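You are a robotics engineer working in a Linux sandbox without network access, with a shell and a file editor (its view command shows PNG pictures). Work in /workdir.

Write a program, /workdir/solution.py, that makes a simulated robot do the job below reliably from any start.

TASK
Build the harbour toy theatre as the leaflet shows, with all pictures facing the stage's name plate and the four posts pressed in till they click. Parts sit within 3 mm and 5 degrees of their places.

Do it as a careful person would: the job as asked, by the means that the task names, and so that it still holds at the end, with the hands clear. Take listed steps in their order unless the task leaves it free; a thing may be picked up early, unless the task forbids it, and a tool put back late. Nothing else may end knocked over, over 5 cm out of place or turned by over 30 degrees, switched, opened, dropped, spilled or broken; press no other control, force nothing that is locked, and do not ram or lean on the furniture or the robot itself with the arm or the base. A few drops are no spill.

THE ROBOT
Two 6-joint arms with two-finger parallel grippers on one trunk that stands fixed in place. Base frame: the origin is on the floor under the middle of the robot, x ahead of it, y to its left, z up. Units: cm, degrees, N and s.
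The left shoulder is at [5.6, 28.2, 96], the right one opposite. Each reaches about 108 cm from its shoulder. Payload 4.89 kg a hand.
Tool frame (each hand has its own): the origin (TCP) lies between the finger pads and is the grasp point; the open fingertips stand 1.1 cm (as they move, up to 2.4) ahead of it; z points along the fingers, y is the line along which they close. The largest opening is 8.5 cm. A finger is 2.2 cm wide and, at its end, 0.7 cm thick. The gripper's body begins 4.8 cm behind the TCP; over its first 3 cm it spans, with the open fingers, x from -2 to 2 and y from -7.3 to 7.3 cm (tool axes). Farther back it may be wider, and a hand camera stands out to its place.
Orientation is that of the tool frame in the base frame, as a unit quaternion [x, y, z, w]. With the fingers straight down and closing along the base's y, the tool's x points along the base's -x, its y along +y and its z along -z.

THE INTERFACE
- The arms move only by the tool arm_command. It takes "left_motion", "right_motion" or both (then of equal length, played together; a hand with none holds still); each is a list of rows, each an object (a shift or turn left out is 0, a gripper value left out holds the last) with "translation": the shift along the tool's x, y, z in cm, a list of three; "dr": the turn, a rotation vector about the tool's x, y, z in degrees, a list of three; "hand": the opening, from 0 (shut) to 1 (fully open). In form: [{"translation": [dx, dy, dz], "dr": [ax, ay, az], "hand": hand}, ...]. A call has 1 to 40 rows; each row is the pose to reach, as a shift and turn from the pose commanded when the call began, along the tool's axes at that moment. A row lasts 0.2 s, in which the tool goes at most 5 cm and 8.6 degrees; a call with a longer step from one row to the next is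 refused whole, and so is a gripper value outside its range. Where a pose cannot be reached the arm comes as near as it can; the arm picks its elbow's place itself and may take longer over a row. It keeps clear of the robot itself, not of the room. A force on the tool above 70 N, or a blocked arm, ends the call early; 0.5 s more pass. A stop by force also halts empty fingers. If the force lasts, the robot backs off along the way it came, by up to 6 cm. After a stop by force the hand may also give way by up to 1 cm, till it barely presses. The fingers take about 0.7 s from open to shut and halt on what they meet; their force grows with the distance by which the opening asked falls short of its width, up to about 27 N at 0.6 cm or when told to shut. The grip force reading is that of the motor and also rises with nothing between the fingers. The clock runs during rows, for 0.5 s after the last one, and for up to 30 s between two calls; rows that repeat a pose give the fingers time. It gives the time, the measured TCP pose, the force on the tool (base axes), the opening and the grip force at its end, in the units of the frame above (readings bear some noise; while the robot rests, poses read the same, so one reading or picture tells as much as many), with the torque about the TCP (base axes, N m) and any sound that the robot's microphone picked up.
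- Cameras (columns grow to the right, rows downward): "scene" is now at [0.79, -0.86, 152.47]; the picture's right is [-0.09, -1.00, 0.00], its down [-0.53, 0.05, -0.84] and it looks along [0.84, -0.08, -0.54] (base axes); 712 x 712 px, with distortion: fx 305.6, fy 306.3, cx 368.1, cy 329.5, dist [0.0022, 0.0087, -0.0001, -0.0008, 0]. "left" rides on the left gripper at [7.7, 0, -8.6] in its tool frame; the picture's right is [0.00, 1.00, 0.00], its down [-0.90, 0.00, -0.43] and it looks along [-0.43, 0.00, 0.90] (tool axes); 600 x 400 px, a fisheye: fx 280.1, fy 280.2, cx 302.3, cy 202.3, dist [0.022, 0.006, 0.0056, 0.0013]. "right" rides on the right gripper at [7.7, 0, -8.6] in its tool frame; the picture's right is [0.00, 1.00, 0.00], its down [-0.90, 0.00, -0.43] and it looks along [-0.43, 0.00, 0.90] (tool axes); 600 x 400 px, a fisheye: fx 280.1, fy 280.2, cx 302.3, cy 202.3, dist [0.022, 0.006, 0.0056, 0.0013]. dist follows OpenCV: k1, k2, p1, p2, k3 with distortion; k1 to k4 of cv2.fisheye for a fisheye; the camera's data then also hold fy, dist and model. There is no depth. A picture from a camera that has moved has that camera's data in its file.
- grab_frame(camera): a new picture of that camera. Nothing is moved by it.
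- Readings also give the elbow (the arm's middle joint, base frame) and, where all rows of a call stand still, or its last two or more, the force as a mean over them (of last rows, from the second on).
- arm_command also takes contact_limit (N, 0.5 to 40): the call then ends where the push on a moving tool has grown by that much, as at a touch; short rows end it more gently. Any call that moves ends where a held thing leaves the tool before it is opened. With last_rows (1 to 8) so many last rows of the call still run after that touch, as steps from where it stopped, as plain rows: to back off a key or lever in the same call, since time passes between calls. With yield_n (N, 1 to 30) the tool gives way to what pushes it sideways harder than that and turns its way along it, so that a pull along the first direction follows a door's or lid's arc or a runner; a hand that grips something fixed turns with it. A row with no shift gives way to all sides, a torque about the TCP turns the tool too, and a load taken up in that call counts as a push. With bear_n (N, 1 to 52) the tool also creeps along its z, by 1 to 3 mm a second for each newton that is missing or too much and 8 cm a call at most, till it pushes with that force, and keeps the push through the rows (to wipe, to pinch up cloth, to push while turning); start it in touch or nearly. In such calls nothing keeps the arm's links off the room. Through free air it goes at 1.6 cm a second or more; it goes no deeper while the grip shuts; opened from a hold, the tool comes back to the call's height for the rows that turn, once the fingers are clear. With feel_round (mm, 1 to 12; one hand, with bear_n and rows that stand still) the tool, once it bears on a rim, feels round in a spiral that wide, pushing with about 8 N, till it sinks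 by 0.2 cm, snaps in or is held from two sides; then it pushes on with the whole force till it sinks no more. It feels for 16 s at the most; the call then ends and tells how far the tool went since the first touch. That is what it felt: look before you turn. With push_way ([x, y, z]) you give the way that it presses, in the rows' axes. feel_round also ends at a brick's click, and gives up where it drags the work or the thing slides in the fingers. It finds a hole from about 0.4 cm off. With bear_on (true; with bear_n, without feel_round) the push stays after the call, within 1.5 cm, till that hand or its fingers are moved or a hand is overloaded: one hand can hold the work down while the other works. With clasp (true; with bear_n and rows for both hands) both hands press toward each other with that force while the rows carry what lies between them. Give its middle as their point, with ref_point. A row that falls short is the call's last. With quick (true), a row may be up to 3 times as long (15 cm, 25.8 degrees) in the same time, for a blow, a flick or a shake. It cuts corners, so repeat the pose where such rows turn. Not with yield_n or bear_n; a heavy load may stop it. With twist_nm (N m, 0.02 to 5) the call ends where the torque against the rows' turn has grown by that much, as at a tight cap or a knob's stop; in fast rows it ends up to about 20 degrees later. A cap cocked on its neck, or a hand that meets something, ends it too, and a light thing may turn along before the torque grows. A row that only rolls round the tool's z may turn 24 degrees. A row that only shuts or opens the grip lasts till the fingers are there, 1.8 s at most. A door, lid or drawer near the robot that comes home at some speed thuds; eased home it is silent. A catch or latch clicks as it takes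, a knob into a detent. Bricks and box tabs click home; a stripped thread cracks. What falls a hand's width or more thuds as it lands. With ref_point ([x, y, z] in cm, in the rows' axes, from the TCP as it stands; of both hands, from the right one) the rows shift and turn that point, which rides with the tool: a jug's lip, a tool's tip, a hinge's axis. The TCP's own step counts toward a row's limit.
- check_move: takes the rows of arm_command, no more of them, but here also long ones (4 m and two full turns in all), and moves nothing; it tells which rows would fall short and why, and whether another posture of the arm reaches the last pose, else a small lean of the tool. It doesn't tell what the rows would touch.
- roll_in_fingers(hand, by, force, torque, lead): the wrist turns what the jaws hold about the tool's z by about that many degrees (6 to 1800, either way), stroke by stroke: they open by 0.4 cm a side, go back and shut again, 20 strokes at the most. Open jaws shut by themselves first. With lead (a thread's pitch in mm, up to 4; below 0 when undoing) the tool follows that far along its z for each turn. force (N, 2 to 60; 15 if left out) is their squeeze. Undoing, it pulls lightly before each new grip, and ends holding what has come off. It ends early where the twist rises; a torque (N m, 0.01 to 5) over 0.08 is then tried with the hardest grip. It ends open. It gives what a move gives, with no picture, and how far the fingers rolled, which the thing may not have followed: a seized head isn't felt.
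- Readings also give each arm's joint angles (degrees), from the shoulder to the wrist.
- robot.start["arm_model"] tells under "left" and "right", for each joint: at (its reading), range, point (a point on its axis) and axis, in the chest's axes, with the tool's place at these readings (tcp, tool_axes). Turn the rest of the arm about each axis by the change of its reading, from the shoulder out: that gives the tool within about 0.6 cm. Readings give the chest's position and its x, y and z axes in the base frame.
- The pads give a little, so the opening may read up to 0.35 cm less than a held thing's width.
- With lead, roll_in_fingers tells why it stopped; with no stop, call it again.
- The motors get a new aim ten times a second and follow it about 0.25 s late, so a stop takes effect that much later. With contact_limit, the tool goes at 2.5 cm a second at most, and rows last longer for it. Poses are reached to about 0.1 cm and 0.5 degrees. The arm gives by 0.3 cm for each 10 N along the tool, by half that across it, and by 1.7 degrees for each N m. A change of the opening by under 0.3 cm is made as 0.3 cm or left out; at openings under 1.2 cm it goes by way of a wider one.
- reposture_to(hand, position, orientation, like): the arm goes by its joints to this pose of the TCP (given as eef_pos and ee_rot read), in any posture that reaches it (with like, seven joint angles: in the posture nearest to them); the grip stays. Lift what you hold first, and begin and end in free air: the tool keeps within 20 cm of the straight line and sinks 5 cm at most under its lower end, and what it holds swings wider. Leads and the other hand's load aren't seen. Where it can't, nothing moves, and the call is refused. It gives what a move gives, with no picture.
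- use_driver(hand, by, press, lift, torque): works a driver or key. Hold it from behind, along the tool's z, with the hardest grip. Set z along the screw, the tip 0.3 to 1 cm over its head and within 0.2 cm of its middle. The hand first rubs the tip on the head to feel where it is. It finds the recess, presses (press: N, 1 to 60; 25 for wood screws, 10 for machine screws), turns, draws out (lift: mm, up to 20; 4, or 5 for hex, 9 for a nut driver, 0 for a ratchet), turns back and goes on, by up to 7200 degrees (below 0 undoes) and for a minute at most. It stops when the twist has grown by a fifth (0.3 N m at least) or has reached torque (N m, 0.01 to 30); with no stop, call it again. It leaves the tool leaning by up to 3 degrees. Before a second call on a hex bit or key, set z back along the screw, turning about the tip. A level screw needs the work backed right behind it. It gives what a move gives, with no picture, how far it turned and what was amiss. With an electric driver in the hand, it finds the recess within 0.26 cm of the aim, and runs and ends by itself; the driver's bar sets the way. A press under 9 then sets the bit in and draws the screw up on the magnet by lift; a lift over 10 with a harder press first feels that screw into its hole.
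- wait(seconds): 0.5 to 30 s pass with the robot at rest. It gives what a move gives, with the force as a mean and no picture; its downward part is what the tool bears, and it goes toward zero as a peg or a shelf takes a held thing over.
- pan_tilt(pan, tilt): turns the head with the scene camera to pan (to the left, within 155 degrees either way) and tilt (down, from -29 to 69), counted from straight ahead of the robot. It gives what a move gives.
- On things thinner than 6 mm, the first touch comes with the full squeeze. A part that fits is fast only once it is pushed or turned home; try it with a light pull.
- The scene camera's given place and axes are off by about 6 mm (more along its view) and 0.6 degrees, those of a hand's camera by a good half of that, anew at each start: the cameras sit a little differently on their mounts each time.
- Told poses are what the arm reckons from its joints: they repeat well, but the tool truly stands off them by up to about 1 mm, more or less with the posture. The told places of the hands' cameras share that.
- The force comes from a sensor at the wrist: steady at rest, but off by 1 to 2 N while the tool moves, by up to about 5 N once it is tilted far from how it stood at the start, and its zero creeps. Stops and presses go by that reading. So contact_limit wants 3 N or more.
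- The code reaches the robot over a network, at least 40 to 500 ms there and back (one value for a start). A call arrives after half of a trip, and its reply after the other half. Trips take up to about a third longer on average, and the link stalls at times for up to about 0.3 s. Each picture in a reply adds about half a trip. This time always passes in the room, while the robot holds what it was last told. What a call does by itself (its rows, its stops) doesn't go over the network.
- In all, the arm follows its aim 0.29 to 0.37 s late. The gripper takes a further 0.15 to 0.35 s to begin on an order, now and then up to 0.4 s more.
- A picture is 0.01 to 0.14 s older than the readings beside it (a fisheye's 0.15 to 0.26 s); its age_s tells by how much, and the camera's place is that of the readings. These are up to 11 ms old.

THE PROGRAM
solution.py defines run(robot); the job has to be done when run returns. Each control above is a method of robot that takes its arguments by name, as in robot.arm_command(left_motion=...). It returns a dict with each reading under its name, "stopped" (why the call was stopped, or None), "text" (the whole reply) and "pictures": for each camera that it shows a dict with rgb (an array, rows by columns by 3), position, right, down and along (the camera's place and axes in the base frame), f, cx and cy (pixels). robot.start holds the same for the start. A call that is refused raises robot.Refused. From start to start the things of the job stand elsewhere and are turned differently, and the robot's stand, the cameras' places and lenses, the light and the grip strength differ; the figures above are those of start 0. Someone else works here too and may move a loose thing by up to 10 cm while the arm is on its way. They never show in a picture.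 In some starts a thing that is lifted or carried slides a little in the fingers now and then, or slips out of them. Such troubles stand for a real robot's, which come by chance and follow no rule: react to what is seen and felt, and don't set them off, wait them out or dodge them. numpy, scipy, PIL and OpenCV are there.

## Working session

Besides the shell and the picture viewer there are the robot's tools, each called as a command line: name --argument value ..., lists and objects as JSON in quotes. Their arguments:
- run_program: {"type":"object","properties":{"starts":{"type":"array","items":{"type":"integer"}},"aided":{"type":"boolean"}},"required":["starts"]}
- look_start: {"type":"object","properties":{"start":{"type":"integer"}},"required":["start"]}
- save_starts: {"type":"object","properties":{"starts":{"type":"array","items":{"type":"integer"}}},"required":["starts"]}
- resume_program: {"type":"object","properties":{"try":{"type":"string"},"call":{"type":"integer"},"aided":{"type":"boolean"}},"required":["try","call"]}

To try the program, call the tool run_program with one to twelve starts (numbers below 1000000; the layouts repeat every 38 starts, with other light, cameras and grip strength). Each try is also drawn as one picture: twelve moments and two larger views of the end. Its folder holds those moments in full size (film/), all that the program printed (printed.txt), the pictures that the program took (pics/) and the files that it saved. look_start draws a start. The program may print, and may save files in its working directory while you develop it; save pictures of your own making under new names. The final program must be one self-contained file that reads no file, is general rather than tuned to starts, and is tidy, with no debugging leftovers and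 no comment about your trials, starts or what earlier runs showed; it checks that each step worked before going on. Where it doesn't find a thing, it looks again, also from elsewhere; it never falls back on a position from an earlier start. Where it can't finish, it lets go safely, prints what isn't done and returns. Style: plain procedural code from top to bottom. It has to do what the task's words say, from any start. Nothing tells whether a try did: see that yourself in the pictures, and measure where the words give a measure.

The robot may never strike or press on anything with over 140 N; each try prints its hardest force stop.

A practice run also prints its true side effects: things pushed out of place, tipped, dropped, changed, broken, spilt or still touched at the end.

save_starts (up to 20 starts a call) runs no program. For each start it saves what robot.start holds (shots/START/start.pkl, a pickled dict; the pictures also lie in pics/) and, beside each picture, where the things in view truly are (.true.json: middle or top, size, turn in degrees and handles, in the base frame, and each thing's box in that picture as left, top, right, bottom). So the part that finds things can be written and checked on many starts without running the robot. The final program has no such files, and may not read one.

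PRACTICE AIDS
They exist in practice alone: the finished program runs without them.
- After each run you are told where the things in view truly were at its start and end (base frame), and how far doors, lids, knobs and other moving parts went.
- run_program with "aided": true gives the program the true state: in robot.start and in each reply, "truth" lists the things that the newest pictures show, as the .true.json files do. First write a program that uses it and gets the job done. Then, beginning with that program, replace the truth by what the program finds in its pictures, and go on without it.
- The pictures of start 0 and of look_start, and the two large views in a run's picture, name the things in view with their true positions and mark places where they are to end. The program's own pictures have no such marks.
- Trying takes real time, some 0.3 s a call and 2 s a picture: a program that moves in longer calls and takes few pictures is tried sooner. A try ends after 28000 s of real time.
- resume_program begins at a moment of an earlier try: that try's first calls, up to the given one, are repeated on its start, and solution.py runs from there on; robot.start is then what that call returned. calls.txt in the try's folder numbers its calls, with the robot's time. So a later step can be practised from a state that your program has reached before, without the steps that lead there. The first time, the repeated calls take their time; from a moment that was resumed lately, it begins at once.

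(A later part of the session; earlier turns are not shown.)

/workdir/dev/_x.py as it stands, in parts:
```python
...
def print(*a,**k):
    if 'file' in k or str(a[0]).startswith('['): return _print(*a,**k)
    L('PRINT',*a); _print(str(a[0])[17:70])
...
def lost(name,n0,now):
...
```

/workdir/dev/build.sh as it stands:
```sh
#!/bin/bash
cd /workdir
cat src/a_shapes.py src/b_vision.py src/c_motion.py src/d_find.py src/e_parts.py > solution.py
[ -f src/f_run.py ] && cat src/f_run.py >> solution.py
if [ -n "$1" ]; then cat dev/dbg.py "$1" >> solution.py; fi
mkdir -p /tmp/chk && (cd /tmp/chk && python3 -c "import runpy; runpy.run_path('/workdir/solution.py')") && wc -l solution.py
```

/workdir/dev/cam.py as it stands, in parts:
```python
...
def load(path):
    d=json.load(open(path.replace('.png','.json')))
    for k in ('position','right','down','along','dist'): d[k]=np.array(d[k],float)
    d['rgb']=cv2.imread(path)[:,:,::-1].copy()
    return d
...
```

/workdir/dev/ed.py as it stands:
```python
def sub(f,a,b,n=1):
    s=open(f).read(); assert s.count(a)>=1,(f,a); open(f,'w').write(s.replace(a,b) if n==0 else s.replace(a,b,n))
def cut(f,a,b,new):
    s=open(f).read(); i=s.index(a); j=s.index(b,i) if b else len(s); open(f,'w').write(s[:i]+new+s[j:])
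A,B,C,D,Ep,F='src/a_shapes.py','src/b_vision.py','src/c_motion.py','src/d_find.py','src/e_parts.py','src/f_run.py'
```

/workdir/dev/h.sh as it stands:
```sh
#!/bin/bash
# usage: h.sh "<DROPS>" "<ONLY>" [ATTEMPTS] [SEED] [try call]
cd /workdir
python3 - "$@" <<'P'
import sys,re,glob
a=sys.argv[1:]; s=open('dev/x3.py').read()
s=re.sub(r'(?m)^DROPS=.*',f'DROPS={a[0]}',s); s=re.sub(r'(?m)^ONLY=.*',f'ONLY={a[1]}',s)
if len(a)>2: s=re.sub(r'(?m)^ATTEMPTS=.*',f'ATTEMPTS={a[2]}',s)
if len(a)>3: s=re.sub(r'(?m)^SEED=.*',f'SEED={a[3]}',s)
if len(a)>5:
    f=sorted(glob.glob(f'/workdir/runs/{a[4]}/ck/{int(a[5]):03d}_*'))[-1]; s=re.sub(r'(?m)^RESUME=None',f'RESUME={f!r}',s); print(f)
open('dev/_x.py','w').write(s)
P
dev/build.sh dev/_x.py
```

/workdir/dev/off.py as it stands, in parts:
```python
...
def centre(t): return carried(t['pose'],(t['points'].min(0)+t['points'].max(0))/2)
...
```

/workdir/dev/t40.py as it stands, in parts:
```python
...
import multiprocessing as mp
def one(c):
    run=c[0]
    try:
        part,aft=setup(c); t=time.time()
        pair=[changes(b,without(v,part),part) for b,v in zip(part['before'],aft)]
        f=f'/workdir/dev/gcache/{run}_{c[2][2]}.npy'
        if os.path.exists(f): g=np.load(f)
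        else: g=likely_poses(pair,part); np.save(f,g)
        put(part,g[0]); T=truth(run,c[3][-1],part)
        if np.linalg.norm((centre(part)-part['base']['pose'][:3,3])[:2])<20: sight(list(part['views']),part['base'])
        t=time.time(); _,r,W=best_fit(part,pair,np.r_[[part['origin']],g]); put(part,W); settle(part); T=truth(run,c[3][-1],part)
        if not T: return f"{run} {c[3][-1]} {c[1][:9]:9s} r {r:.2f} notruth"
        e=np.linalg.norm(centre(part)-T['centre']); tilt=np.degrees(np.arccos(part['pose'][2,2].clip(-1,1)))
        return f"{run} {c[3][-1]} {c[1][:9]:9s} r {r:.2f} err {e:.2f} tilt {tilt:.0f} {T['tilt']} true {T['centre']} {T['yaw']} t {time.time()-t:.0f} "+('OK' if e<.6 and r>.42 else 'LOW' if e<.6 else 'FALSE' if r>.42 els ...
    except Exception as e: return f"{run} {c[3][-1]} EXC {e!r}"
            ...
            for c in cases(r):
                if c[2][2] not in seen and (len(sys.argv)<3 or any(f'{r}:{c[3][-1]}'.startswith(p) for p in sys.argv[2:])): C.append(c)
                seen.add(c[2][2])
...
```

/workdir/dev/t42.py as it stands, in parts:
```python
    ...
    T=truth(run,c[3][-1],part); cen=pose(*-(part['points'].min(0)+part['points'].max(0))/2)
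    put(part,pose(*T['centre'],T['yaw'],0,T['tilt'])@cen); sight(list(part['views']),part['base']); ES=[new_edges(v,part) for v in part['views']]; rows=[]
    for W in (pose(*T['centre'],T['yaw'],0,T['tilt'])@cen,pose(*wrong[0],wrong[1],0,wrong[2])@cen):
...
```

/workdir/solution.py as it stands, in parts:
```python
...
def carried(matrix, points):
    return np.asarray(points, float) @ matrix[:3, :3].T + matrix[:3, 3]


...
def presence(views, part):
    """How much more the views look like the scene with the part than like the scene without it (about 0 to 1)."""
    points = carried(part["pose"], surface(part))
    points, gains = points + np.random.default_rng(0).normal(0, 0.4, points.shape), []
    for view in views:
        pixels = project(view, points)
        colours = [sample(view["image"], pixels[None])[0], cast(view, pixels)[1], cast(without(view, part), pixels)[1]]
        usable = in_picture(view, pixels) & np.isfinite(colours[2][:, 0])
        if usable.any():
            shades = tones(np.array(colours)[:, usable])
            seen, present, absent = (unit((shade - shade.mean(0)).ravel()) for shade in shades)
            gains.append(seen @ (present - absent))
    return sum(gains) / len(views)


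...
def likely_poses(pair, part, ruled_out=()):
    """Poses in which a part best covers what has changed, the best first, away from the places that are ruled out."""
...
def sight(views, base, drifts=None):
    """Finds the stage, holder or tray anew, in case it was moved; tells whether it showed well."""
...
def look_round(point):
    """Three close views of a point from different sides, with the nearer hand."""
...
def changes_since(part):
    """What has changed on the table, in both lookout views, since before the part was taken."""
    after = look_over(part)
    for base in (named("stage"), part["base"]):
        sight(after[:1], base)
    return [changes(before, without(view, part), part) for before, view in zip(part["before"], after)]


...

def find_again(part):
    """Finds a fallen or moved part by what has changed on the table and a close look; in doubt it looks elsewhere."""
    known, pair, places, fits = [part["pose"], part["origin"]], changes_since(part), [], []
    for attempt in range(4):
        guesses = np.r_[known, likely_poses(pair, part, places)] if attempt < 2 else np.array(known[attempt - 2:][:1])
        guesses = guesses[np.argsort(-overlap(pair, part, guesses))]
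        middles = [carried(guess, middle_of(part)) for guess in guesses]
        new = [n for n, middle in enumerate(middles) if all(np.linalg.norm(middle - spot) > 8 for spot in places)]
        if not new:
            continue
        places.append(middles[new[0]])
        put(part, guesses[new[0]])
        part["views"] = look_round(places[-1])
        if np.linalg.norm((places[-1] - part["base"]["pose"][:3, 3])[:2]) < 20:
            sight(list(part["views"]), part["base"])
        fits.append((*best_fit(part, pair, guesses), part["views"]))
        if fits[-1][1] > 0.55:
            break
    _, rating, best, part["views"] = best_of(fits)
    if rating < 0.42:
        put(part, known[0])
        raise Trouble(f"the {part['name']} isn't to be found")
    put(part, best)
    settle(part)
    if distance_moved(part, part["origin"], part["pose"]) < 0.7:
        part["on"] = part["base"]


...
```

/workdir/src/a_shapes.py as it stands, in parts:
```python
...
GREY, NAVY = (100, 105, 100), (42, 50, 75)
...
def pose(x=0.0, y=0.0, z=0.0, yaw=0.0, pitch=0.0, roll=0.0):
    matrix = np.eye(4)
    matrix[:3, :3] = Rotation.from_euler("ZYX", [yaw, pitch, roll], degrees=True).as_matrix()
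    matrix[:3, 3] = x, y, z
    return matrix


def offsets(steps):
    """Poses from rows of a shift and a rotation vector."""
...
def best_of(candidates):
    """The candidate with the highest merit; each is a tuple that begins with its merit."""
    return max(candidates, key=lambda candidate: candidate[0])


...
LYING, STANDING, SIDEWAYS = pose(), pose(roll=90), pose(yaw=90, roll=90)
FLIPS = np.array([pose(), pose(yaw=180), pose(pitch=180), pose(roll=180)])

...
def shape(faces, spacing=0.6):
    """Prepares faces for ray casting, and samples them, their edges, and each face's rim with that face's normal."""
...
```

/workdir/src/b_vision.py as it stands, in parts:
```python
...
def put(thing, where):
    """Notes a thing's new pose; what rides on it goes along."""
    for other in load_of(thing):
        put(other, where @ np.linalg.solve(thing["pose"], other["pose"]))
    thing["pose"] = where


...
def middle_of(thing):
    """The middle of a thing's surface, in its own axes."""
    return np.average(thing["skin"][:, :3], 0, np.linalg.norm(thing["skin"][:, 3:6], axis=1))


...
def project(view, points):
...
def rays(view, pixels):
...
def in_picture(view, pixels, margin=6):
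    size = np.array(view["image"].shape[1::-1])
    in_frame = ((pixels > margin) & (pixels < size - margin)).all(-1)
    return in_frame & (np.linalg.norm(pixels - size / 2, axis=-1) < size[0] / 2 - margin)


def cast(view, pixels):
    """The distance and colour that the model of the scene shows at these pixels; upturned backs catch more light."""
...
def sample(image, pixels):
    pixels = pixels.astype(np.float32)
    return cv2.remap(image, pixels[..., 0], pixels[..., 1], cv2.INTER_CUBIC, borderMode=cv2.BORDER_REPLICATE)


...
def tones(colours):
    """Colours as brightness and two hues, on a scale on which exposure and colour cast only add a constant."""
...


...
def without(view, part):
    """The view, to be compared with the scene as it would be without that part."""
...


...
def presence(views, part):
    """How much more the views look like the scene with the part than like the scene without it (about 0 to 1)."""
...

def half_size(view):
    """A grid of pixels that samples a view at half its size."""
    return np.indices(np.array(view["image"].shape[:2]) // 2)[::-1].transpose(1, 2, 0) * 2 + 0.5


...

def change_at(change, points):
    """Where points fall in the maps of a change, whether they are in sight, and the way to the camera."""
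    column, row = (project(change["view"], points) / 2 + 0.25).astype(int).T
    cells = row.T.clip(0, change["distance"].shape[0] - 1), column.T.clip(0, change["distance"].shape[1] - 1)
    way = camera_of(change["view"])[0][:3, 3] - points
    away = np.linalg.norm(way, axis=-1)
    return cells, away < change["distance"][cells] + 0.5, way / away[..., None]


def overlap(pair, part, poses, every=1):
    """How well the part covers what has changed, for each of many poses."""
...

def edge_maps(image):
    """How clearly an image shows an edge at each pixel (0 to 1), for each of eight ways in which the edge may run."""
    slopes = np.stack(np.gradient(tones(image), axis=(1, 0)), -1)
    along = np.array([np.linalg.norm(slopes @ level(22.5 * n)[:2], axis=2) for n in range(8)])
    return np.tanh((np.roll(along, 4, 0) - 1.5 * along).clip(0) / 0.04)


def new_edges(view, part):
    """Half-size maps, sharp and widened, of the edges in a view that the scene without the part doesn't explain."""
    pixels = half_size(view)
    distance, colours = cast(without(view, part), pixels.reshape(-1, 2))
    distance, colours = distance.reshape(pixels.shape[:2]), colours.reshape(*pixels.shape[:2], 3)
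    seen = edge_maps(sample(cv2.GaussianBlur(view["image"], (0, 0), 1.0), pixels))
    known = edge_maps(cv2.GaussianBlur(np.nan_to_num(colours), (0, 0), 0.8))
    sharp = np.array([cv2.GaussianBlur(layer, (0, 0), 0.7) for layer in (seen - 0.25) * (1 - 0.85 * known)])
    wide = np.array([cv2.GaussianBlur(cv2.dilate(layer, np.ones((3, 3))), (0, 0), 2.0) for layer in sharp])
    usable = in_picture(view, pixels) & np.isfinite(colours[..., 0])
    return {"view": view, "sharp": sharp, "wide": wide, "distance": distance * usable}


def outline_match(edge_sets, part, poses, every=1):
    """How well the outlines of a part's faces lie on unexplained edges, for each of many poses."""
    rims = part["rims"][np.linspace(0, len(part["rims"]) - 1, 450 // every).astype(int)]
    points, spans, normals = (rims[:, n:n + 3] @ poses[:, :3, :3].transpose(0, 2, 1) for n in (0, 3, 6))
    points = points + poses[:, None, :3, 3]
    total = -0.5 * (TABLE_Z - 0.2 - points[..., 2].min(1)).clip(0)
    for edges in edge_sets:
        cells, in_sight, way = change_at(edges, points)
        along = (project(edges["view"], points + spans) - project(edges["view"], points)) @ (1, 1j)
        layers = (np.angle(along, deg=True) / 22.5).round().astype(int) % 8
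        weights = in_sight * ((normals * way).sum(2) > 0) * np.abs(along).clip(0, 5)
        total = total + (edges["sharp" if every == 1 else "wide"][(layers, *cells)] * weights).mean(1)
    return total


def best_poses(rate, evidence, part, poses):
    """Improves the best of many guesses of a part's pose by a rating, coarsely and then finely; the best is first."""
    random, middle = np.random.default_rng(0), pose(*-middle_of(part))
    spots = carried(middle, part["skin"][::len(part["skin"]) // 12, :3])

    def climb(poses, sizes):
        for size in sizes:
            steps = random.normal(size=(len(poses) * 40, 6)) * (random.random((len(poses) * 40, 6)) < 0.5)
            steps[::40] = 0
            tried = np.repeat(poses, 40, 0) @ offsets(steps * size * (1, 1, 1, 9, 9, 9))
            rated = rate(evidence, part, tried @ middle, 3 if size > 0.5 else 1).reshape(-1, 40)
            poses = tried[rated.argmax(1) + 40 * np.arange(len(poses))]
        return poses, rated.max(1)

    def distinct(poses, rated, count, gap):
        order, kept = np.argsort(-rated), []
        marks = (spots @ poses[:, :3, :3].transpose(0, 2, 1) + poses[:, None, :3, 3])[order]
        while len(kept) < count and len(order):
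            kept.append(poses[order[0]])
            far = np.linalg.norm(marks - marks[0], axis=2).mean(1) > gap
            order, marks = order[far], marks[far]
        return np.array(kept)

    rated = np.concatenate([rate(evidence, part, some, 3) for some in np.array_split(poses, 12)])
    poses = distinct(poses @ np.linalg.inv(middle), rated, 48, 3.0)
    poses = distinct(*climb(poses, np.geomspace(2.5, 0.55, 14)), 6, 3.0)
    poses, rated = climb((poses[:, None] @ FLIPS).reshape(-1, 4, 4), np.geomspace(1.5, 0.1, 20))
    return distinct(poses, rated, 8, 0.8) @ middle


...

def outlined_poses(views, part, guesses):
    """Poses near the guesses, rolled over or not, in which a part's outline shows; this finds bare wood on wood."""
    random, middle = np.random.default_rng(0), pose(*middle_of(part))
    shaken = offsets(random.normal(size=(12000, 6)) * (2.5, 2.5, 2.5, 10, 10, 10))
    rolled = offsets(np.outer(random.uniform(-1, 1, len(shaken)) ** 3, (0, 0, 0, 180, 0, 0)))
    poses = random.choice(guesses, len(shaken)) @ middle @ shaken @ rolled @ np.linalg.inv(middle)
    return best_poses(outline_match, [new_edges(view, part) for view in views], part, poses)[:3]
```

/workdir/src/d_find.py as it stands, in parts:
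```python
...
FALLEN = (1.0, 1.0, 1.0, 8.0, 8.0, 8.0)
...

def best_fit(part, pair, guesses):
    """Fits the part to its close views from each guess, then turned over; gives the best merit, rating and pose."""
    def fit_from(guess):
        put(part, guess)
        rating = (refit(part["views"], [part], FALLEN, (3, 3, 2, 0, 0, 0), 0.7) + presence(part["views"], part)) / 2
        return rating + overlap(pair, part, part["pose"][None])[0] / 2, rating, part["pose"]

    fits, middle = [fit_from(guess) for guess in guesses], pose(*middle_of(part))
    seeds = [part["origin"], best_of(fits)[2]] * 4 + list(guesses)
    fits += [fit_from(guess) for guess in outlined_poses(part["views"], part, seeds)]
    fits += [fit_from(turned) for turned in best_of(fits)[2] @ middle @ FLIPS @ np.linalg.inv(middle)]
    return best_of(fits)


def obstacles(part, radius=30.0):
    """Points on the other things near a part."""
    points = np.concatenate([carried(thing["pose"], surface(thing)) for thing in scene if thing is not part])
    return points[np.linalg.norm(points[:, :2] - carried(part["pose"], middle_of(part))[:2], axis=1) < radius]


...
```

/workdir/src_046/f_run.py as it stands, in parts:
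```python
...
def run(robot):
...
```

View /tmp/a.png

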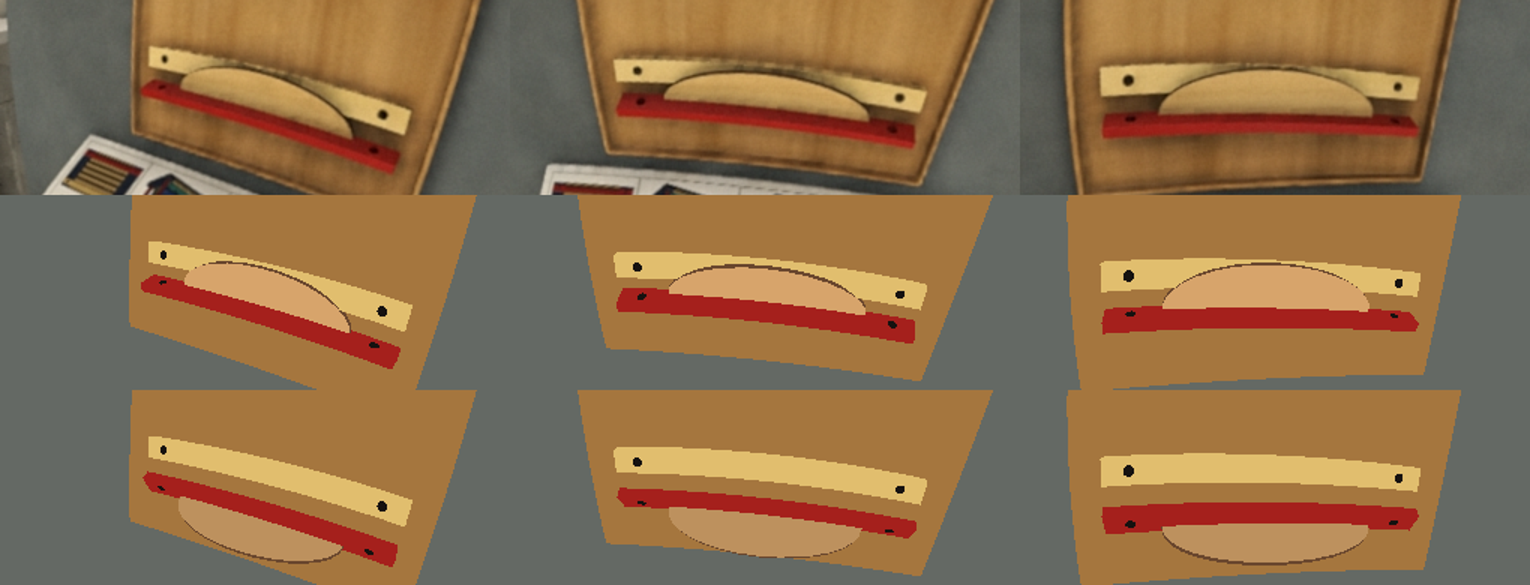

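```bash
cd /workdir; python3 - <<'E'
exec(open('/workdir/dev/ed.py').read())
cut(B,'def half_size(','def change_at(','''def backdrop(view):
    """A half-size grid of pixels with the known scene's points, colours, distances (0 if hidden) and bare table."""
    pixels = np.indices(np.array(view["image"].shape[:2]) // 2)[::-1].transpose(1, 2, 0) * 2 + 0.5
    flat = pixels.reshape(-1, 2)
    (eye, directions), (distance, colours) = rays(view, flat), cast(view, flat)
    points = eye + distance[:, None] * directions
    table = (colours == GREY).all(1) & (np.abs(points[:, :2] - (75, 0)) < (25, 50)).all(1)
    layers = points, np.nan_to_num(colours), distance * (in_picture(view, flat) & np.isfinite(colours[:, 0])), table
    return pixels, *(layer.reshape(pixels.shape[:2] + layer.shape[1:]) for layer in layers)


def balanced(view, pixels, table):
    """A view's tones at these pixels, with the exposure and colour cast taken out that show on the table."""
    image = sample(cv2.GaussianBlur(view["image"], (0, 0), 1.0), pixels)
    return tones(image * GREY / np.median(image[table], axis=0) if table.any() else image)


def colour_match(shades, colours):
    """How well the tones of each pixel suit a colour in some light (0 to 1)."""
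    misfits = [(((shades - tones(colours * gain)) / (0.2, 0.1, 0.1)) ** 2).sum(2) for gain in np.geomspace(0.3, 3, 9)]
    return np.exp(-np.min(misfits, axis=0) / 4)


def changes(before, after, part):
    """Half-size maps of how likely each of a part's colours has come to a pixel, and of the known scene's distance."""
    pixels, points, _, distance, table = backdrop(after)
    formerly = {**after, "grippers": after["grippers"] + [{**part, "pose": part["origin"]}]}
    vacated = cast(formerly, pixels.reshape(-1, 2))[0].reshape(distance.shape) < distance
    old, new, around = balanced(before, project(before, points), table), balanced(after, pixels, table), np.ones((3, 3))
    least, most = (old + cv2.erode(old, around)) / 2, (old + cv2.dilate(old, around)) / 2
    change = (new - np.clip(new, least, most)) / (0.06, 0.03, 0.03)
    change[..., 0] = np.maximum(change[..., 0], -change[..., 0] / 4)
    changed = 1 - np.exp(-(change ** 2).sum(2) / 2)
    bordering = cv2.dilate(np.uint8(vacated), around) > 0
    changed = np.select([vacated, bordering], [0.85 - 0.35 * changed, 0.3 + 0.3 * changed], changed)
    maps = [2 * changed - 1.6 + 0.6 * colour_match(new, colour) for colour in part["colours"]]
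    return {"view": after, "maps": np.array(maps), "distance": distance}


''')
cut(B,'def new_edges(','def best_poses(','''def unexplained(view, part):
    """Maps like those of a change, but against the known scene, and sharp and wide ones of the edges that it lacks."""
    pixels, _, colours, distance, table = backdrop(without(view, part))
    shades, known = balanced(view, pixels, table), edge_maps(tones(cv2.GaussianBlur(colours, (0, 0), 1.0)))
    maps = np.array([colour_match(shades, colour) for colour in part["colours"]]) - colour_match(shades, colours).clip(0.5)
    sharp = np.array([cv2.GaussianBlur(layer, (0, 0), 0.7) for layer in (edge_maps(shades) - 0.25) * (1 - 0.85 * known)])
    wide = np.array([cv2.GaussianBlur(cv2.dilate(layer, np.ones((3, 3))), (0, 0), 2.0) for layer in sharp])
    return {"view": view, "maps": maps, "sharp": sharp, "wide": wide, "distance": distance}


OUTW = 0.2


def outline_match(clues, part, poses, every=1):
    """How well a part's colours and the rims of its faces account for what is unexplained, for each of many poses."""
    rims = part["rims"][np.linspace(0, len(part["rims"]) - 1, 360 // every).astype(int)]
    points, spans, normals = (rims[:, n:n + 3] @ poses[:, :3, :3].transpose(0, 2, 1) for n in (0, 3, 6))
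    points, total = points + poses[:, None, :3, 3], overlap(clues, part, poses, 2 * every)
    for clue in clues:
        cells, in_sight, way = change_at(clue, points)
        along = (project(clue["view"], points + spans) - project(clue["view"], points)) @ (1, 1j)
        layers = (np.angle(along, deg=True) / 22.5).round().astype(int) % 8
        weights = in_sight * ((normals * way).sum(2) > 0) * np.abs(along).clip(0, 5) * OUTW
        total = total + (clue["sharp" if every == 1 else "wide"][(layers, *cells)] * weights).mean(1)
    return total


''')
sub(B,'''def edge_maps(image):
    """How clearly an image shows an edge at each pixel (0 to 1), for each of eight ways in which the edge may run."""
    slopes = np.stack(np.gradient(tones(image), axis=(1, 0)), -1)''','''def edge_maps(shades):
    """How clearly tones show an edge at each pixel (0 to 1), for each of eight ways in which the edge may run."""
    slopes = np.stack(np.gradient(shades, axis=(1, 0)), -1)''')
sub(B,'new_edges(view, part) for','unexplained(view, part) for')
for f in ('dev/t41.py','dev/t42.py'): sub(f,'new_edges','unexplained',0)
E
python3 dev/t42.py; python3 dev/t41.py 045_start111:{1099,1115,1151,1167} 045_start112:{399,415} 045_start114:{173,203,228,250,266}
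```

```text
1099 [0.63] res 0.86 pres 0.45 -> 0.85 0.46 [0.64] [-0.12] err 0.18 [-91.  -0.  75.]
1099 [0.22] res 0.71 pres 0.68 -> 0.61 0.67 [0.23] [-0.11] err 3.31 [90. -1. 36.]
1115 [0.39] res 0.83 pres 0.36 -> 0.85 0.36 [0.41] [-0.14] err 0.29 [-90.  -0.  73.]
1115 [0.15] res 0.70 pres 0.72 -> 0.60 0.72 [0.14] [-0.07] err 3.27 [89.  0. 34.]
1167 [0.39] res 0.84 pres 0.29 -> 0.81 0.30 [0.43] [-0.1] err 0.13 [-89.  -0.  73.]
1167 [0.29] res 0.80 pres 0.63 -> 0.69 0.63 [0.29] [-0.07] err 3.82 [91.  0. 92.]
045_start111:1099 [93.2, -33.4, 76.0] -91.0 73 t 18
   [0.66] [ 93.13 -33.53  75.46] [-86.   4. 112.] -> 0.67 0.29 [0.56] err 0.59 [-91.   0. 121.]
   [0.63] [ 94.42 -33.65  76.86] [-90.   1.  23.] -> 0.53 0.48 [0.53] err 1.59 [-91.  -0.  21.]
   [0.57] [ 94.05 -33.63  77.52] [ 91.  -2. -25.] -> 0.52 0.69 [0.24] err 2.23 [ 90.  -1. -16.]
045_start111:1115 [92.6, -33.4, 76.1] -90.0 72 t 16
   [0.57] [ 92.54 -33.2   75.47] [-89.   1. 112.] -> 0.70 0.21 [0.47] err 0.50 [-90.   0. 123.]
   [0.42] [ 93.83 -33.38  76.81] [ 90.   0. -24.] -> 0.52 0.66 [0.17] err 2.19 [ 90.  -0. -16.]
   [0.42] [ 94.21 -33.34  76.99] [-91.  -1.  18.] -> 0.41 0.16 [0.23] err 1.63 [-91.  -0.  16.]
045_start111:1151 [92.9, -33.0, 75.9] -91.0 75 t 17
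   [0.58] [ 92.75 -33.21  75.61] [-87.   5. 115.] -> 0.69 0.22 [0.48] err 0.57 [-91.   0. 123.]
   [0.44] [ 94.35 -33.09  77.06] [-91.   0.  18.] -> 0.39 0.22 [0.27] err 1.75 [-91.  -0.  16.]
   [0.42] [ 93.46 -32.91  77.59] [ 89.   0. -33.] -> 0.31 0.04 [0.38] err 1.52 [ 89.  -0. -32.]
045_start111:1167 [92.2, -33.1, 76.0] -89.0 73 t 14
   [0.55] [ 92.35 -33.25  75.63] [-90.  -0. 110.] -> 0.58 0.19 [0.39] err 0.64 [-89.  -0. 124.]
   [0.47] [ 93.05 -33.17  76.58] [ 91.  -1. -37.] -> 0.30 -0.16 [0.38] err 1.34 [ 91.   0. -33.]
   [0.41] [ 96.03 -33.32  76.29] [91.  1. 75.] -> 0.74 0.64 [0.3] err 3.85 [91.  0. 91.]
045_start112:399 [80.3, 25.1, 76.1] -84.0 90 t 16
   [0.26] [80.31 25.13 76.16] [-84.  -1.  89.] -> 0.73 0.43 [0.22] err 0.08 [-84.   0.  89.]
   [0.11] [85.63 25.64 75.16] [97.  3. 97.] -> 0.48 0.13 [0.04] err 4.65 [97.  6. 97.]
   [0.09] [77.42 24.39 75.2 ] [-83.  -6.  96.] -> 0.49 -0.12 [-0.06] err 2.90 [-84. -11.  94.]
045_start112:415 [80.3, 25.1, 76.1] -84.0 90 t 16
   [0.22] [80.19 25.11 76.13] [-84.  -0.  91.] -> 0.70 0.42 [0.21] err 0.09 [-84.   0.  89.]
   [0.11] [86.24 27.46 74.41] [ 7.  3. 97.] -> 0.54 0.05 [-0.24] err 6.35 [ 5.  5. 95.]
   [0.1] [81.93 25.27 74.71] [-95.  -5.  93.] -> 0.75 0.45 [0.2] err 0.07 [-84.  -0.  91.]
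045_start114:173 [84.6, 28.6, 81.6] -74.0 16 t 19
   [0.18] [85.04 45.55 78.18] [108.  40. 111.] -> 0.13 0.17 [-0.14] err 21.93 [105.  41. 106.]
   [0.17] [86.26 24.44 81.68] [-76.  14.  10.] -> 0.30 -0.08 [0.13] err 4.34 [-74.  16.  11.]
   [0.17] [85.57 27.31 82.08] [-76.  11.  12.] -> 0.52 0.21 [0.13] err 0.57 [-75.   3.  14.]
045_start114:203 [84.6, 28.6, 81.6] -74.0 16 t 18
   [0.2] [84.66 28.82 81.91] [-74.   1.  17.] -> 0.71 0.24 [0.18] err 0.22 [-74.  -0.  16.]
   [0.06] [83.83 31.43 82.72] [ 95.  20. -19.] -> 0.25 -0.04 [0.03] err 3.23 [ 93.  20. -21.]
   [0.06] [86.88 28.48 77.84] [101.  12. 155.] -> 0.35 -0.14 [0.03] err 4.70 [101.  13. 151.]
045_start114:228 [85.0, 28.7, 81.4] -66.0 23 t 18
   [0.18] [86.17 27.25 81.59] [-62.  12.  10.] -> 0.33 0.04 [0.15] err 2.42 [-64.   2.   8.]
   [0.17] [85.18 28.86 81.44] [-63.   0.  10.] -> 0.38 0.11 [0.13] err 0.60 [-65.  -1.  12.]
   [0.15] [86.19 27.46 82.13] [-66.  15.  14.] -> 0.32 -0.00 [0.07] err 2.42 [-68.   7.  13.]
045_start114:250 [85.0, 28.7, 81.4] -66.0 23 t 18
   [0.23] [85.06 28.98 81.77] [-67.  -3.  24.] -> 0.63 0.22 [0.22] err 0.17 [-67.  -0.  23.]
   [0.17] [84.89 28.   82.65] [-61.   9.  26.] -> 0.46 -0.00 [0.15] err 1.43 [-62.   9.  25.]
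   [0.12] [86.08 30.72 78.12] [107.  15. 152.] -> 0.34 -0.06 [0.08] err 4.22 [106.  14. 153.]
045_start114:266 [85.0, 28.7, 81.4] -66.0 23 t 18
   [0.17] [84.98 28.96 81.74] [-67.   2.  25.] -> 0.72 0.21 [0.16] err 0.17 [-67.  -0.  22.]
   [0.08] [84.05 27.98 82.33] [-81.  -3.  23.] -> 0.36 0.01 [0.07] err 1.14 [-79.  -0.  22.]
   [0.06] [86.76 30.19 77.18] [100.  22. 148.] -> 0.37 -0.05 [-0.12] err 5.29 [103.  21. 149.]
```

```bash
cd /workdir; python3 - <<'E'
exec(open('/workdir/dev/ed.py').read())
sub(A,"FLIPS = np.array([pose(), pose(yaw=180), pose(pitch=180), pose(roll=180)])","FLIPS = np.array([pose(), pose(yaw=180), pose(pitch=180), pose(roll=180), pose(roll=45), pose(roll=-45)])")
cut(B,'def outlined_poses(',None,'''def outlined_poses(clues, part, guesses):
    """Poses near the guesses, rolled over or not, in which a part's outline shows; this finds bare wood on wood."""
    random, middle = np.random.default_rng(0), pose(*middle_of(part))
    shaken = offsets(random.normal(size=(12000, 6)) * (2.5, 2.5, 2.5, 10, 10, 10))
    rolled = offsets(np.outer(random.uniform(-1, 1, len(shaken)) ** 3, (0, 0, 0, 180, 0, 0)))
    poses = random.choice(guesses, len(shaken)) @ middle @ shaken @ rolled @ np.linalg.inv(middle)
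    return best_poses(outline_match, clues, part, poses)[:4]


''')
cut(D,'def best_fit(','def obstacles(','''def best_fit(part, pair, guesses):
    """Fits the part to its close views from the guesses, by its outline and turned over: the merit, rating and pose."""
    clues, middle = [unexplained(view, part) for view in part["views"]], pose(*middle_of(part))

    def fit_from(guess):
        put(part, guess)
        rating = (refit(part["views"], [part], FALLEN, (3, 3, 2, 0, 0, 0), 0.7) + presence(part["views"], part)) / 2
        found = part["pose"][None]
        return rating + (overlap(pair, part, found) + outline_match(clues, part, found))[0] / 2, rating, found[0]

    fits = [fit_from(guess) for guess in guesses]
    seeds = [part["origin"], best_of(fits)[2]] * 4 + list(guesses)
    fits += [fit_from(guess) for guess in outlined_poses(clues, part, seeds)]
    fits += [fit_from(turned) for turned in best_of(fits)[2] @ middle @ FLIPS @ np.linalg.inv(middle)]
    return best_of(fits)


''')
s=open('dev/t40.py').read()
s=s.replace("def one(c):",'''ST=[]
_refit,_om,_ov=refit,outline_match,overlap
def refit(v,g,*a):
    r=_refit(v,g,*a)
    if 'kind' in g[0]: ST.append({'fit':r,'centre':centre(g[0]),'pose':g[0]['pose']})
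    return r
_src=open('/workdir/src/b_vision.py').read(); _i=_src.index('def presence('); _p=_src[_i:_src.index('\\n\\n\\n',_i)]
exec(_p.replace("            gains.append(","            ST[-1].setdefault('c',[]).append((seen@present,seen@absent)); gains.append("))
def outline_match(cl,part,poses,every=1):
    r=_om(cl,part,poses,every)
    if len(poses)==1: ST[-1]['out']=r[0]
    return r
def overlap(cl,part,poses,every=1):
    r=_ov(cl,part,poses,every)
    if len(poses)==1 and ST: ST[-1]['col' if 'sharp' in cl[0] else 'ov']=r[0]
    return r
def one(c):
    ST.clear()''')
s=s.replace("        if not T: return","        pickle.dump((c,T,ST),open(f'/workdir/dev/stats/{run}_{c[3][-1]}.pkl','wb'))\n        if not T: return")
s=s.replace("c[2][2] not in seen and","(c[2][2] not in seen or r[:3]=='045') and")
open('dev/t40.py','w').write(s)
E
mkdir -p dev/stats; nohup python3 dev/t40.py s2 > /tmp/t40.log 2>&1 &
sleep 560; cat /tmp/t40.log; cat /workdir/dev/bench_s2.txt
```

```text
022_start23 96 low wave  r 0.00 err 0.95 tilt 174 0 true [80.9, 24.7, 76.8] -112.0 t 23 MISS
022_start23 137 harbour h r 0.75 err 0.37 tilt 24 24 true [72.9, 21.8, 79.0] -86.0 t 39 OK
022_start23 161 post 3    r 0.79 err 0.32 tilt 95 96 true [66.4, -36.8, 75.5] -88.0 t 28 OK
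022_start23 185 rail 1    r 0.56 err 0.10 tilt 89 88 true [64.9, -36.7, 76.6] -121.0 t 29 OK
022_start23 208 plain bea r 0.77 err 0.21 tilt 0 0 true [92.0, -33.5, 74.8] -90.0 t 23 OK
023_start24 96 low wave  r 0.75 err 0.10 tilt 0 0 true [69.2, 24.1, 76.2] -81.0 t 38 OK
023_start24 340 post 1    r 0.75 err 0.13 tilt 0 0 true [76.5, -24.5, 83.7] -93.0 t 36 OK
023_start24 433 post 3    r 0.74 err 0.33 tilt 90 91 true [85.7, -36.7, 76.2] -91.0 t 34 OK
026_start40 102 low wave  r 0.43 err 0.45 tilt 19 25 true [82.9, 15.6, 78.0] -87.0 t 36 OK
026_start40 123 low wave  r 0.34 err 3.40 tilt 90 3 true [78.3, 15.6, 78.1] -86.0 t 37 MISS
026_start40 138 low wave  r 0.39 err 3.69 tilt 98 0 true [78.5, 15.6, 78.1] -86.0 t 32 MISS
026_start40 171 sailing b r 0.66 err 0.07 tilt 90 90 true [69.9, 14.7, 74.2] -85.0 t 42 OK
026_start40 186 sailing b r 0.67 err 0.12 tilt 90 90 true [66.8, 19.8, 74.2] -85.0 t 37 OK
026_start40 201 sailing b r 0.70 err 0.11 tilt 90 90 true [60.7, 21.1, 74.2] -122.0 t 47 OK
026_start5 102 low wave  r 0.74 err 0.05 tilt 0 0 true [69.1, 29.3, 76.2] -89.0 t 49 OK
026_start5 158 sailing b r 0.82 err 0.28 tilt 32 32 true [76.8, 34.5, 79.1] -99.0 t 53 OK
026_start5 183 sailing b r 0.91 err 0.06 tilt 90 90 true [61.1, 22.6, 74.2] -100.0 t 49 OK
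026_start5 261 high wave r 0.82 err 0.07 tilt 90 90 true [61.6, 28.7, 74.2] -81.0 t 49 OK
026_start5 333 harbour h r 0.83 err 0.07 tilt 0 0 true [72.2, 28.9, 79.4] -95.0 t 50 OK
026_start5 396 lighthous r 0.82 err 0.08 tilt 0 0 true [78.7, 31.6, 83.0] -95.0 t 50 OK
026_start5 451 night sky r 0.89 err 0.15 tilt 3 3 true [85.9, 30.5, 82.4] -95.0 t 47 OK
026_start5 466 night sky r 0.74 err 0.15 tilt 0 0 true [85.5, 30.5, 82.4] -95.0 t 46 OK
027_start26 97 post 1    r 0.80 err 0.17 tilt 0 0 true [75.1, -23.5, 83.7] -89.0 t 49 OK
```

```bash
while pgrep -f "dev/t40[.]py" >/dev/null; do sleep 10; done; wc -l /workdir/dev/bench_s2.txt
```

```text
Still running in the background as job /tmp/bash_jobs.1000/ae54af8f1575 (pid 5860).
```

```bash
wc -l /workdir/dev/bench_s2.txt
```

```text
69 /workdir/dev/bench_s2.txt
```

```bash
cd /workdir; grep -c OK dev/bench_s2.txt; grep -v OK dev/bench_s2.txt; python3 - <<'E'
b={tuple(l.split()[:2]):l.split()[-1] for l in open('dev/bench_base.txt')}
from collections import Counter
print(Counter((b.get(tuple(l.split()[:2])),l.split()[-1]) for l in open('dev/bench_s2.txt')))
print(sorted(float(l.split(' r ')[-1].split()[0]) for l in open('dev/bench_s2.txt') if l.endswith('OK\n'))[:25])
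E
```

```text
110
022_start23 96 low wave  r 0.00 err 0.95 tilt 174 0 true [80.9, 24.7, 76.8] -112.0 t 23 MISS
026_start40 123 low wave  r 0.34 err 3.40 tilt 90 3 true [78.3, 15.6, 78.1] -86.0 t 37 MISS
026_start40 138 low wave  r 0.39 err 3.69 tilt 98 0 true [78.5, 15.6, 78.1] -86.0 t 32 MISS
027_start7 146 post 2    r 0.14 err 52.52 tilt 93 0 true [53.3, -0.3, 84.1] -15.0 t 33 MISS
027_start7 169 post 2    r 0.28 err 42.09 tilt 90 0 true [53.3, -0.3, 84.1] -15.0 t 37 MISS
028_start43 246 lighthous r 0.65 notruth
028_start85 283 night sky r 0.80 notruth
028_start85 298 night sky r 0.86 notruth
028_start92 528 sunburst  r 0.60 notruth
031_start85 299 night sky r 0.32 err 40.85 tilt 90 90 true [47.7, 29.7, 74.2] -111.0 t 42 MISS
031_start85 374 night sky r 0.11 err 65.39 tilt 90 90 true [60.3, 30.2, 10.7] 57.0 t 44 MISS
031_start85 425 night sky r 0.23 err 65.31 tilt 90 90 true [60.3, 30.2, 10.7] 57.0 t 43 MISS
032_start85 299 night sky r 0.27 err 35.72 tilt 88 90 true [47.8, 29.8, 74.2] -111.0 t 43 MISS
045_start111 712 post 1    r 0.00 err 2.44 tilt 156 9 true [76.1, -23.3, 83.7] -95.0 t 26 MISS
045_start111 1151 sunburst  r 0.73 err 3.65 tilt 101 75 true [92.9, -33.0, 75.9] -91.0 t 47 FALSE
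045_start111 1167 sunburst  r 0.71 err 3.78 tilt 90 73 true [92.2, -33.1, 76.0] -89.0 t 47 FALSE
045_start112 107 low wave  r 0.37 err 4.76 tilt 97 0 true [79.9, 24.8, 76.8] -87.0 t 31 MISS
045_start112 170 sailing b r 0.18 err 15.72 tilt 76 17 true [76.2, 25.0, 81.6] -85.0 t 31 MISS
045_start113 108 low wave  r 0.57 err 0.70 tilt 0 0 true [80.0, 20.2, 76.8] -86.0 t 37 FALSE
045_start113 533 night sky r 0.35 err 24.75 tilt 87 90 true [47.9, 25.1, 74.2] -117.0 t 35 MISS
045_start113 539 night sky r 0.21 err 24.38 tilt 86 90 true [47.9, 25.1, 74.2] -117.0 t 31 MISS
045_start113 663 post 2    r 0.15 err 30.25 tilt 71 0 true [76.5, -41.5, 83.7] -90.0 t 25 MISS
045_start113 671 post 2    r 0.00 err 1.09 tilt 0 8 true [75.2, -35.6, 83.7] -97.0 t 29 MISS
045_start114 180 sailing b r 0.14 err 10.28 tilt 95 16 true [84.6, 28.6, 81.6] -74.0 t 32 MISS
045_start114 197 sailing b r 0.47 err 0.96 tilt 3 16 true [84.6, 28.6, 81.6] -74.0 t 36 FALSE
045_start114 228 sailing b r 0.19 err 2.40 tilt 9 23 true [85.0, 28.7, 81.4] -66.0 t 38 MISS
045_start114 244 sailing b r 0.25 err 3.01 tilt 59 23 true [85.0, 28.7, 81.4] -66.0 t 38 MISS
045_start114 260 sailing b r 0.22 err 3.50 tilt 147 23 true [85.0, 28.7, 81.4] -66.0 t 32 MISS
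Counter({('OK', 'OK'): 83, ('MISS', 'MISS'): 15, (None, 'OK'): 14, ('MISS', 'OK'): 8, (None, 'MISS'): 5, ('notruth', 'notruth'): 4, ('FALSE', 'OK'): 4, ('FALSE', 'FALSE'): 3, ('LOW', 'OK'): 1, (None, 'FALSE'): 1})
[0.42, 0.43, 0.46, 0.46, 0.48, 0.48, 0.49, 0.49, 0.53, 0.56, 0.57, 0.57, 0.57, 0.57, 0.58, 0.58, 0.59, 0.6, 0.6, 0.61, 0.64, 0.64, 0.64, 0.65, 0.66]
```

```bash
cd /workdir; cat > dev/t43.py <<'E'
import pickle,glob,numpy as np,itertools
np.set_printoptions(precision=2,suppress=True,linewidth=200)
CS=[]
for f in sorted(glob.glob('/workdir/dev/stats/*.pkl')):
    c,T,ST=pickle.load(open(f,'rb'))
    if not T: continue
    ST=[s for s in ST if 'ov' in s]
    for s in ST:
        tilt=np.degrees(np.arccos(s['pose'][2,2].clip(-1,1))); dt=abs(tilt-T['tilt'])
        if c[1][:4] in('rail','plai'): dt=min(dt,abs(180-tilt-T['tilt']))
        s['err']=np.linalg.norm(s['centre']-T['centre']); s['good']=s['err']<.75 and dt<8; s['bad']=s['err']>1.3 or dt>20; s['c']=np.array(s.get('c',np.zeros((0,2)))).reshape(-1,2)
    CS.append((f.split('/')[-1][:-4],c[1],ST))
def ev(name,rating,extra,show=False):
    G=[];Bd=[];lost=[]
    for n,p,ST in CS:
        b=max(ST,key=lambda s:rating(s)+extra(s))
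        if b['good']: G.append(rating(b))
        elif b['bad']: Bd.append(rating(b))
        if not b['good'] and any(s['good'] for s in ST): lost.append(n[2:3]+n[9:])
    print(name,len(G),'low good',np.sort(G)[:7],'high bad',-np.sort(-np.array(Bd))[:6],lost)
raw=lambda s:(s['c'][:,0]-s['c'][:,1]).sum()/3
nor=lambda s,k:((s['c'][:,0]-s['c'][:,1])/(k-s['c'][:,1].clip(0))).sum()/3
for a,b in ((.5,.5),(.5,1),(.3,1),(0,1)):
    X=lambda s:a*s['ov']+b*s['out']; print(a,b)
    ev(' raw',lambda s:(s['fit']+raw(s))/2,X)
    ev(' cap',lambda s:(s['fit']+min(raw(s),.35))/2,X)
    ev(' nor',lambda s:(s['fit']+nor(s,1.1))/2,X)
    ev(' no2',lambda s:(2*s['fit']+nor(s,1.1))/3,X)
E
python3 dev/t43.py
```

```text
0.5 0.5
 raw 108 low good [0.42 0.43 0.46 0.46 0.48 0.48 0.49] high bad [0.73 0.71 0.39 0.37 0.35 0.34] ['223_96', '640_138', '726_344', '726_514', '5111_1151', '5111_1167', '5112_107']
 cap 109 low good [0.42 0.43 0.46 0.46 0.48 0.48 0.48] high bad [0.39 0.37 0.35 0.34 0.32 0.28] ['223_96', '640_138', '726_329', '726_344', '726_514', '5112_107']
 nor 109 low good [0.44 0.46 0.49 0.49 0.49 0.5  0.51] high bad [0.74 0.39 0.37 0.34 0.33 0.28] ['223_96', '640_138', '726_344', '726_514', '5111_1167', '5112_107']
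 no2 110 low good [0.5  0.52 0.53 0.55 0.56 0.57 0.57] high bad [0.52 0.49 0.46 0.46 0.42 0.41] ['223_96', '640_138', '726_344', '726_514', '5112_107']
0.5 1
 raw 109 low good [0.42 0.43 0.46 0.46 0.48 0.48 0.49] high bad [0.71 0.39 0.37 0.35 0.34 0.32] ['223_96', '640_138', '726_344', '726_514', '5111_1167', '5112_107']
 cap 109 low good [0.42 0.43 0.46 0.46 0.48 0.48 0.48] high bad [0.39 0.37 0.35 0.34 0.32 0.28] ['223_96', '640_138', '726_344', '726_514', '485_514', '5112_107']
 nor 110 low good [0.44 0.46 0.49 0.49 0.49 0.5  0.51] high bad [0.39 0.37 0.34 0.28 0.26 0.25] ['223_96', '640_138', '726_344', '726_514', '5112_107']
 no2 110 low good [0.5  0.52 0.53 0.55 0.56 0.57 0.57] high bad [0.52 0.49 0.46 0.42 0.41 0.36] ['223_96', '640_138', '726_344', '726_514', '5112_107']
0.3 1
 raw 110 low good [0.42 0.43 0.46 0.46 0.48 0.48 0.49] high bad [0.71 0.39 0.37 0.35 0.34 0.32] ['223_96', '640_138', '726_514', '5111_1167', '5112_107']
 cap 109 low good [0.42 0.43 0.46 0.46 0.48 0.48 0.48] high bad [0.39 0.37 0.35 0.34 0.32 0.28] ['223_96', '640_138', '726_344', '726_514', '485_514', '5112_107']
 nor 110 low good [0.44 0.46 0.49 0.49 0.49 0.5  0.51] high bad [0.39 0.37 0.34 0.28 0.26 0.25] ['223_96', '640_138', '726_344', '726_514', '5112_107']
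 no2 111 low good [0.5  0.52 0.53 0.55 0.56 0.57 0.57] high bad [0.52 0.49 0.46 0.42 0.41 0.36] ['223_96', '640_138', '726_514', '5112_107']
0 1
 raw 109 low good [0.42 0.43 0.46 0.46 0.48 0.48 0.48] high bad [0.71 0.37 0.35 0.35 0.34 0.32] ['223_96', '640_138', '726_514', '485_514', '5111_1167', '5112_107']
 cap 110 low good [0.42 0.43 0.46 0.46 0.48 0.48 0.48] high bad [0.37 0.35 0.35 0.34 0.32 0.28] ['223_96', '640_138', '726_514', '485_514', '5112_107']
 nor 110 low good [0.44 0.46 0.49 0.49 0.49 0.49 0.51] high bad [0.37 0.35 0.34 0.28 0.26 0.25] ['223_96', '640_138', '726_514', '485_514', '5112_107']
 no2 111 low good [0.5  0.52 0.53 0.55 0.56 0.57 0.57] high bad [0.52 0.49 0.46 0.42 0.41 0.36] ['223_96', '640_138', '726_514', '5112_107']
```

```bash
cd /workdir; python3 - <<'E'
exec(open('/workdir/dev/ed.py').read())
sub(B,"gains.append(seen @ (present - absent))","gains.append(seen @ (present - absent) / (1.1 - max(seen @ absent, 0)))")
sub(B,'''OUTW = 0.2


''','')
sub(B,"np.abs(along).clip(0, 5) * OUTW","np.minimum(np.abs(along) / 5, 1)")
sub(D,"return rating + (overlap(pair, part, found) + outline_match(clues, part, found))[0] / 2, rating, found[0]","return rating + 0.3 * overlap(pair, part, found)[0] + outline_match(clues, part, found)[0], rating, found[0]")
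cut(D,'def find_again(','    _, rating, best, part["views"]','''def find_again(part):
    """Finds a fallen or moved part by what has changed on the table and a close look; in doubt it looks elsewhere."""
    known, pair, places, fits = [part["pose"], part["origin"]], changes_since(part), [], []
    for attempt in range(5):
        if attempt < 2:
            guesses = np.r_[known, likely_poses(pair, part, places)]
        else:
            guesses = np.array([[*known, best_of(fits)[2]][attempt - 2]])
        guesses = guesses[np.argsort(-overlap(pair, part, guesses))]
        middles = [carried(guess, middle_of(part)) for guess in guesses]
        new = [n for n, middle in enumerate(middles) if all(np.linalg.norm(middle - spot) > 7 for spot in places)]
        if not new:
            continue
        places.append(middles[new[0]])
        put(part, guesses[new[0]])
        part["views"] = look_round(places[-1])
        if np.linalg.norm((places[-1] - part["base"]["pose"][:3, 3])[:2]) < 20:
            sight(list(part["views"]), part["base"])
        fits.append((*best_fit(part, pair, guesses), part["views"]))
        if fits[-1][1] > 0.6:
            break
''')
sub(A,"FLIPS = ","TURNS = "); sub(B,"FLIPS","TURNS",0); sub(D,"FLIPS","TURNS",0)
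sub(B,'''    old, new, around = balanced(before, project(before, points), table), balanced(after, pixels, table), np.ones((3, 3))
''','''    old, new = balanced(before, project(before, points), table), balanced(after, pixels, table)
    around = np.ones((3, 3), np.uint8)
''')
cut(B,'def unexplained(','def outline_match(','''def unexplained(view, part):
    """Maps like those of a change, but against the known scene, and sharp and wide ones of the edges that it lacks."""
    pixels, _, colours, distance, table = backdrop(without(view, part))
    shades = balanced(view, pixels, table)
    explained = colour_match(shades, colours).clip(0.5)
    maps = np.array([colour_match(shades, colour) - explained for colour in part["colours"]])
    edges = (edge_maps(shades) - 0.25) * (1 - 0.85 * edge_maps(tones(cv2.GaussianBlur(colours, (0, 0), 1.0))))
    sharp = np.array([cv2.GaussianBlur(layer, (0, 0), 0.7) for layer in edges])
    wide = np.array([cv2.GaussianBlur(cv2.dilate(layer, np.ones((3, 3), np.uint8)), (0, 0), 2.0) for layer in sharp])
    return {"view": view, "maps": maps, "sharp": sharp, "wide": wide, "distance": distance}


''')
E
dev/build.sh; awk 'length>120' solution.py; grep -n "^ONLY\|GAVE" dev/x3.py; dev/h.sh "{'*':1}" None 6 0; grep -c SEED solution.py; grep "^SEED" runs/045_start111/solution.py
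```

```text
1963 solution.py
5:ONLY=None
90:                P('GAVE UP',e); let_go(); break
2153 solution.py
2
SEED=1
```

```bash
cd /workdir; df -h /workdir | tail -1; dev/h.sh "{'*':1}" None 6 1
```

```text
/dev/vda        252G   12G   70G  14% /
2153 solution.py
```

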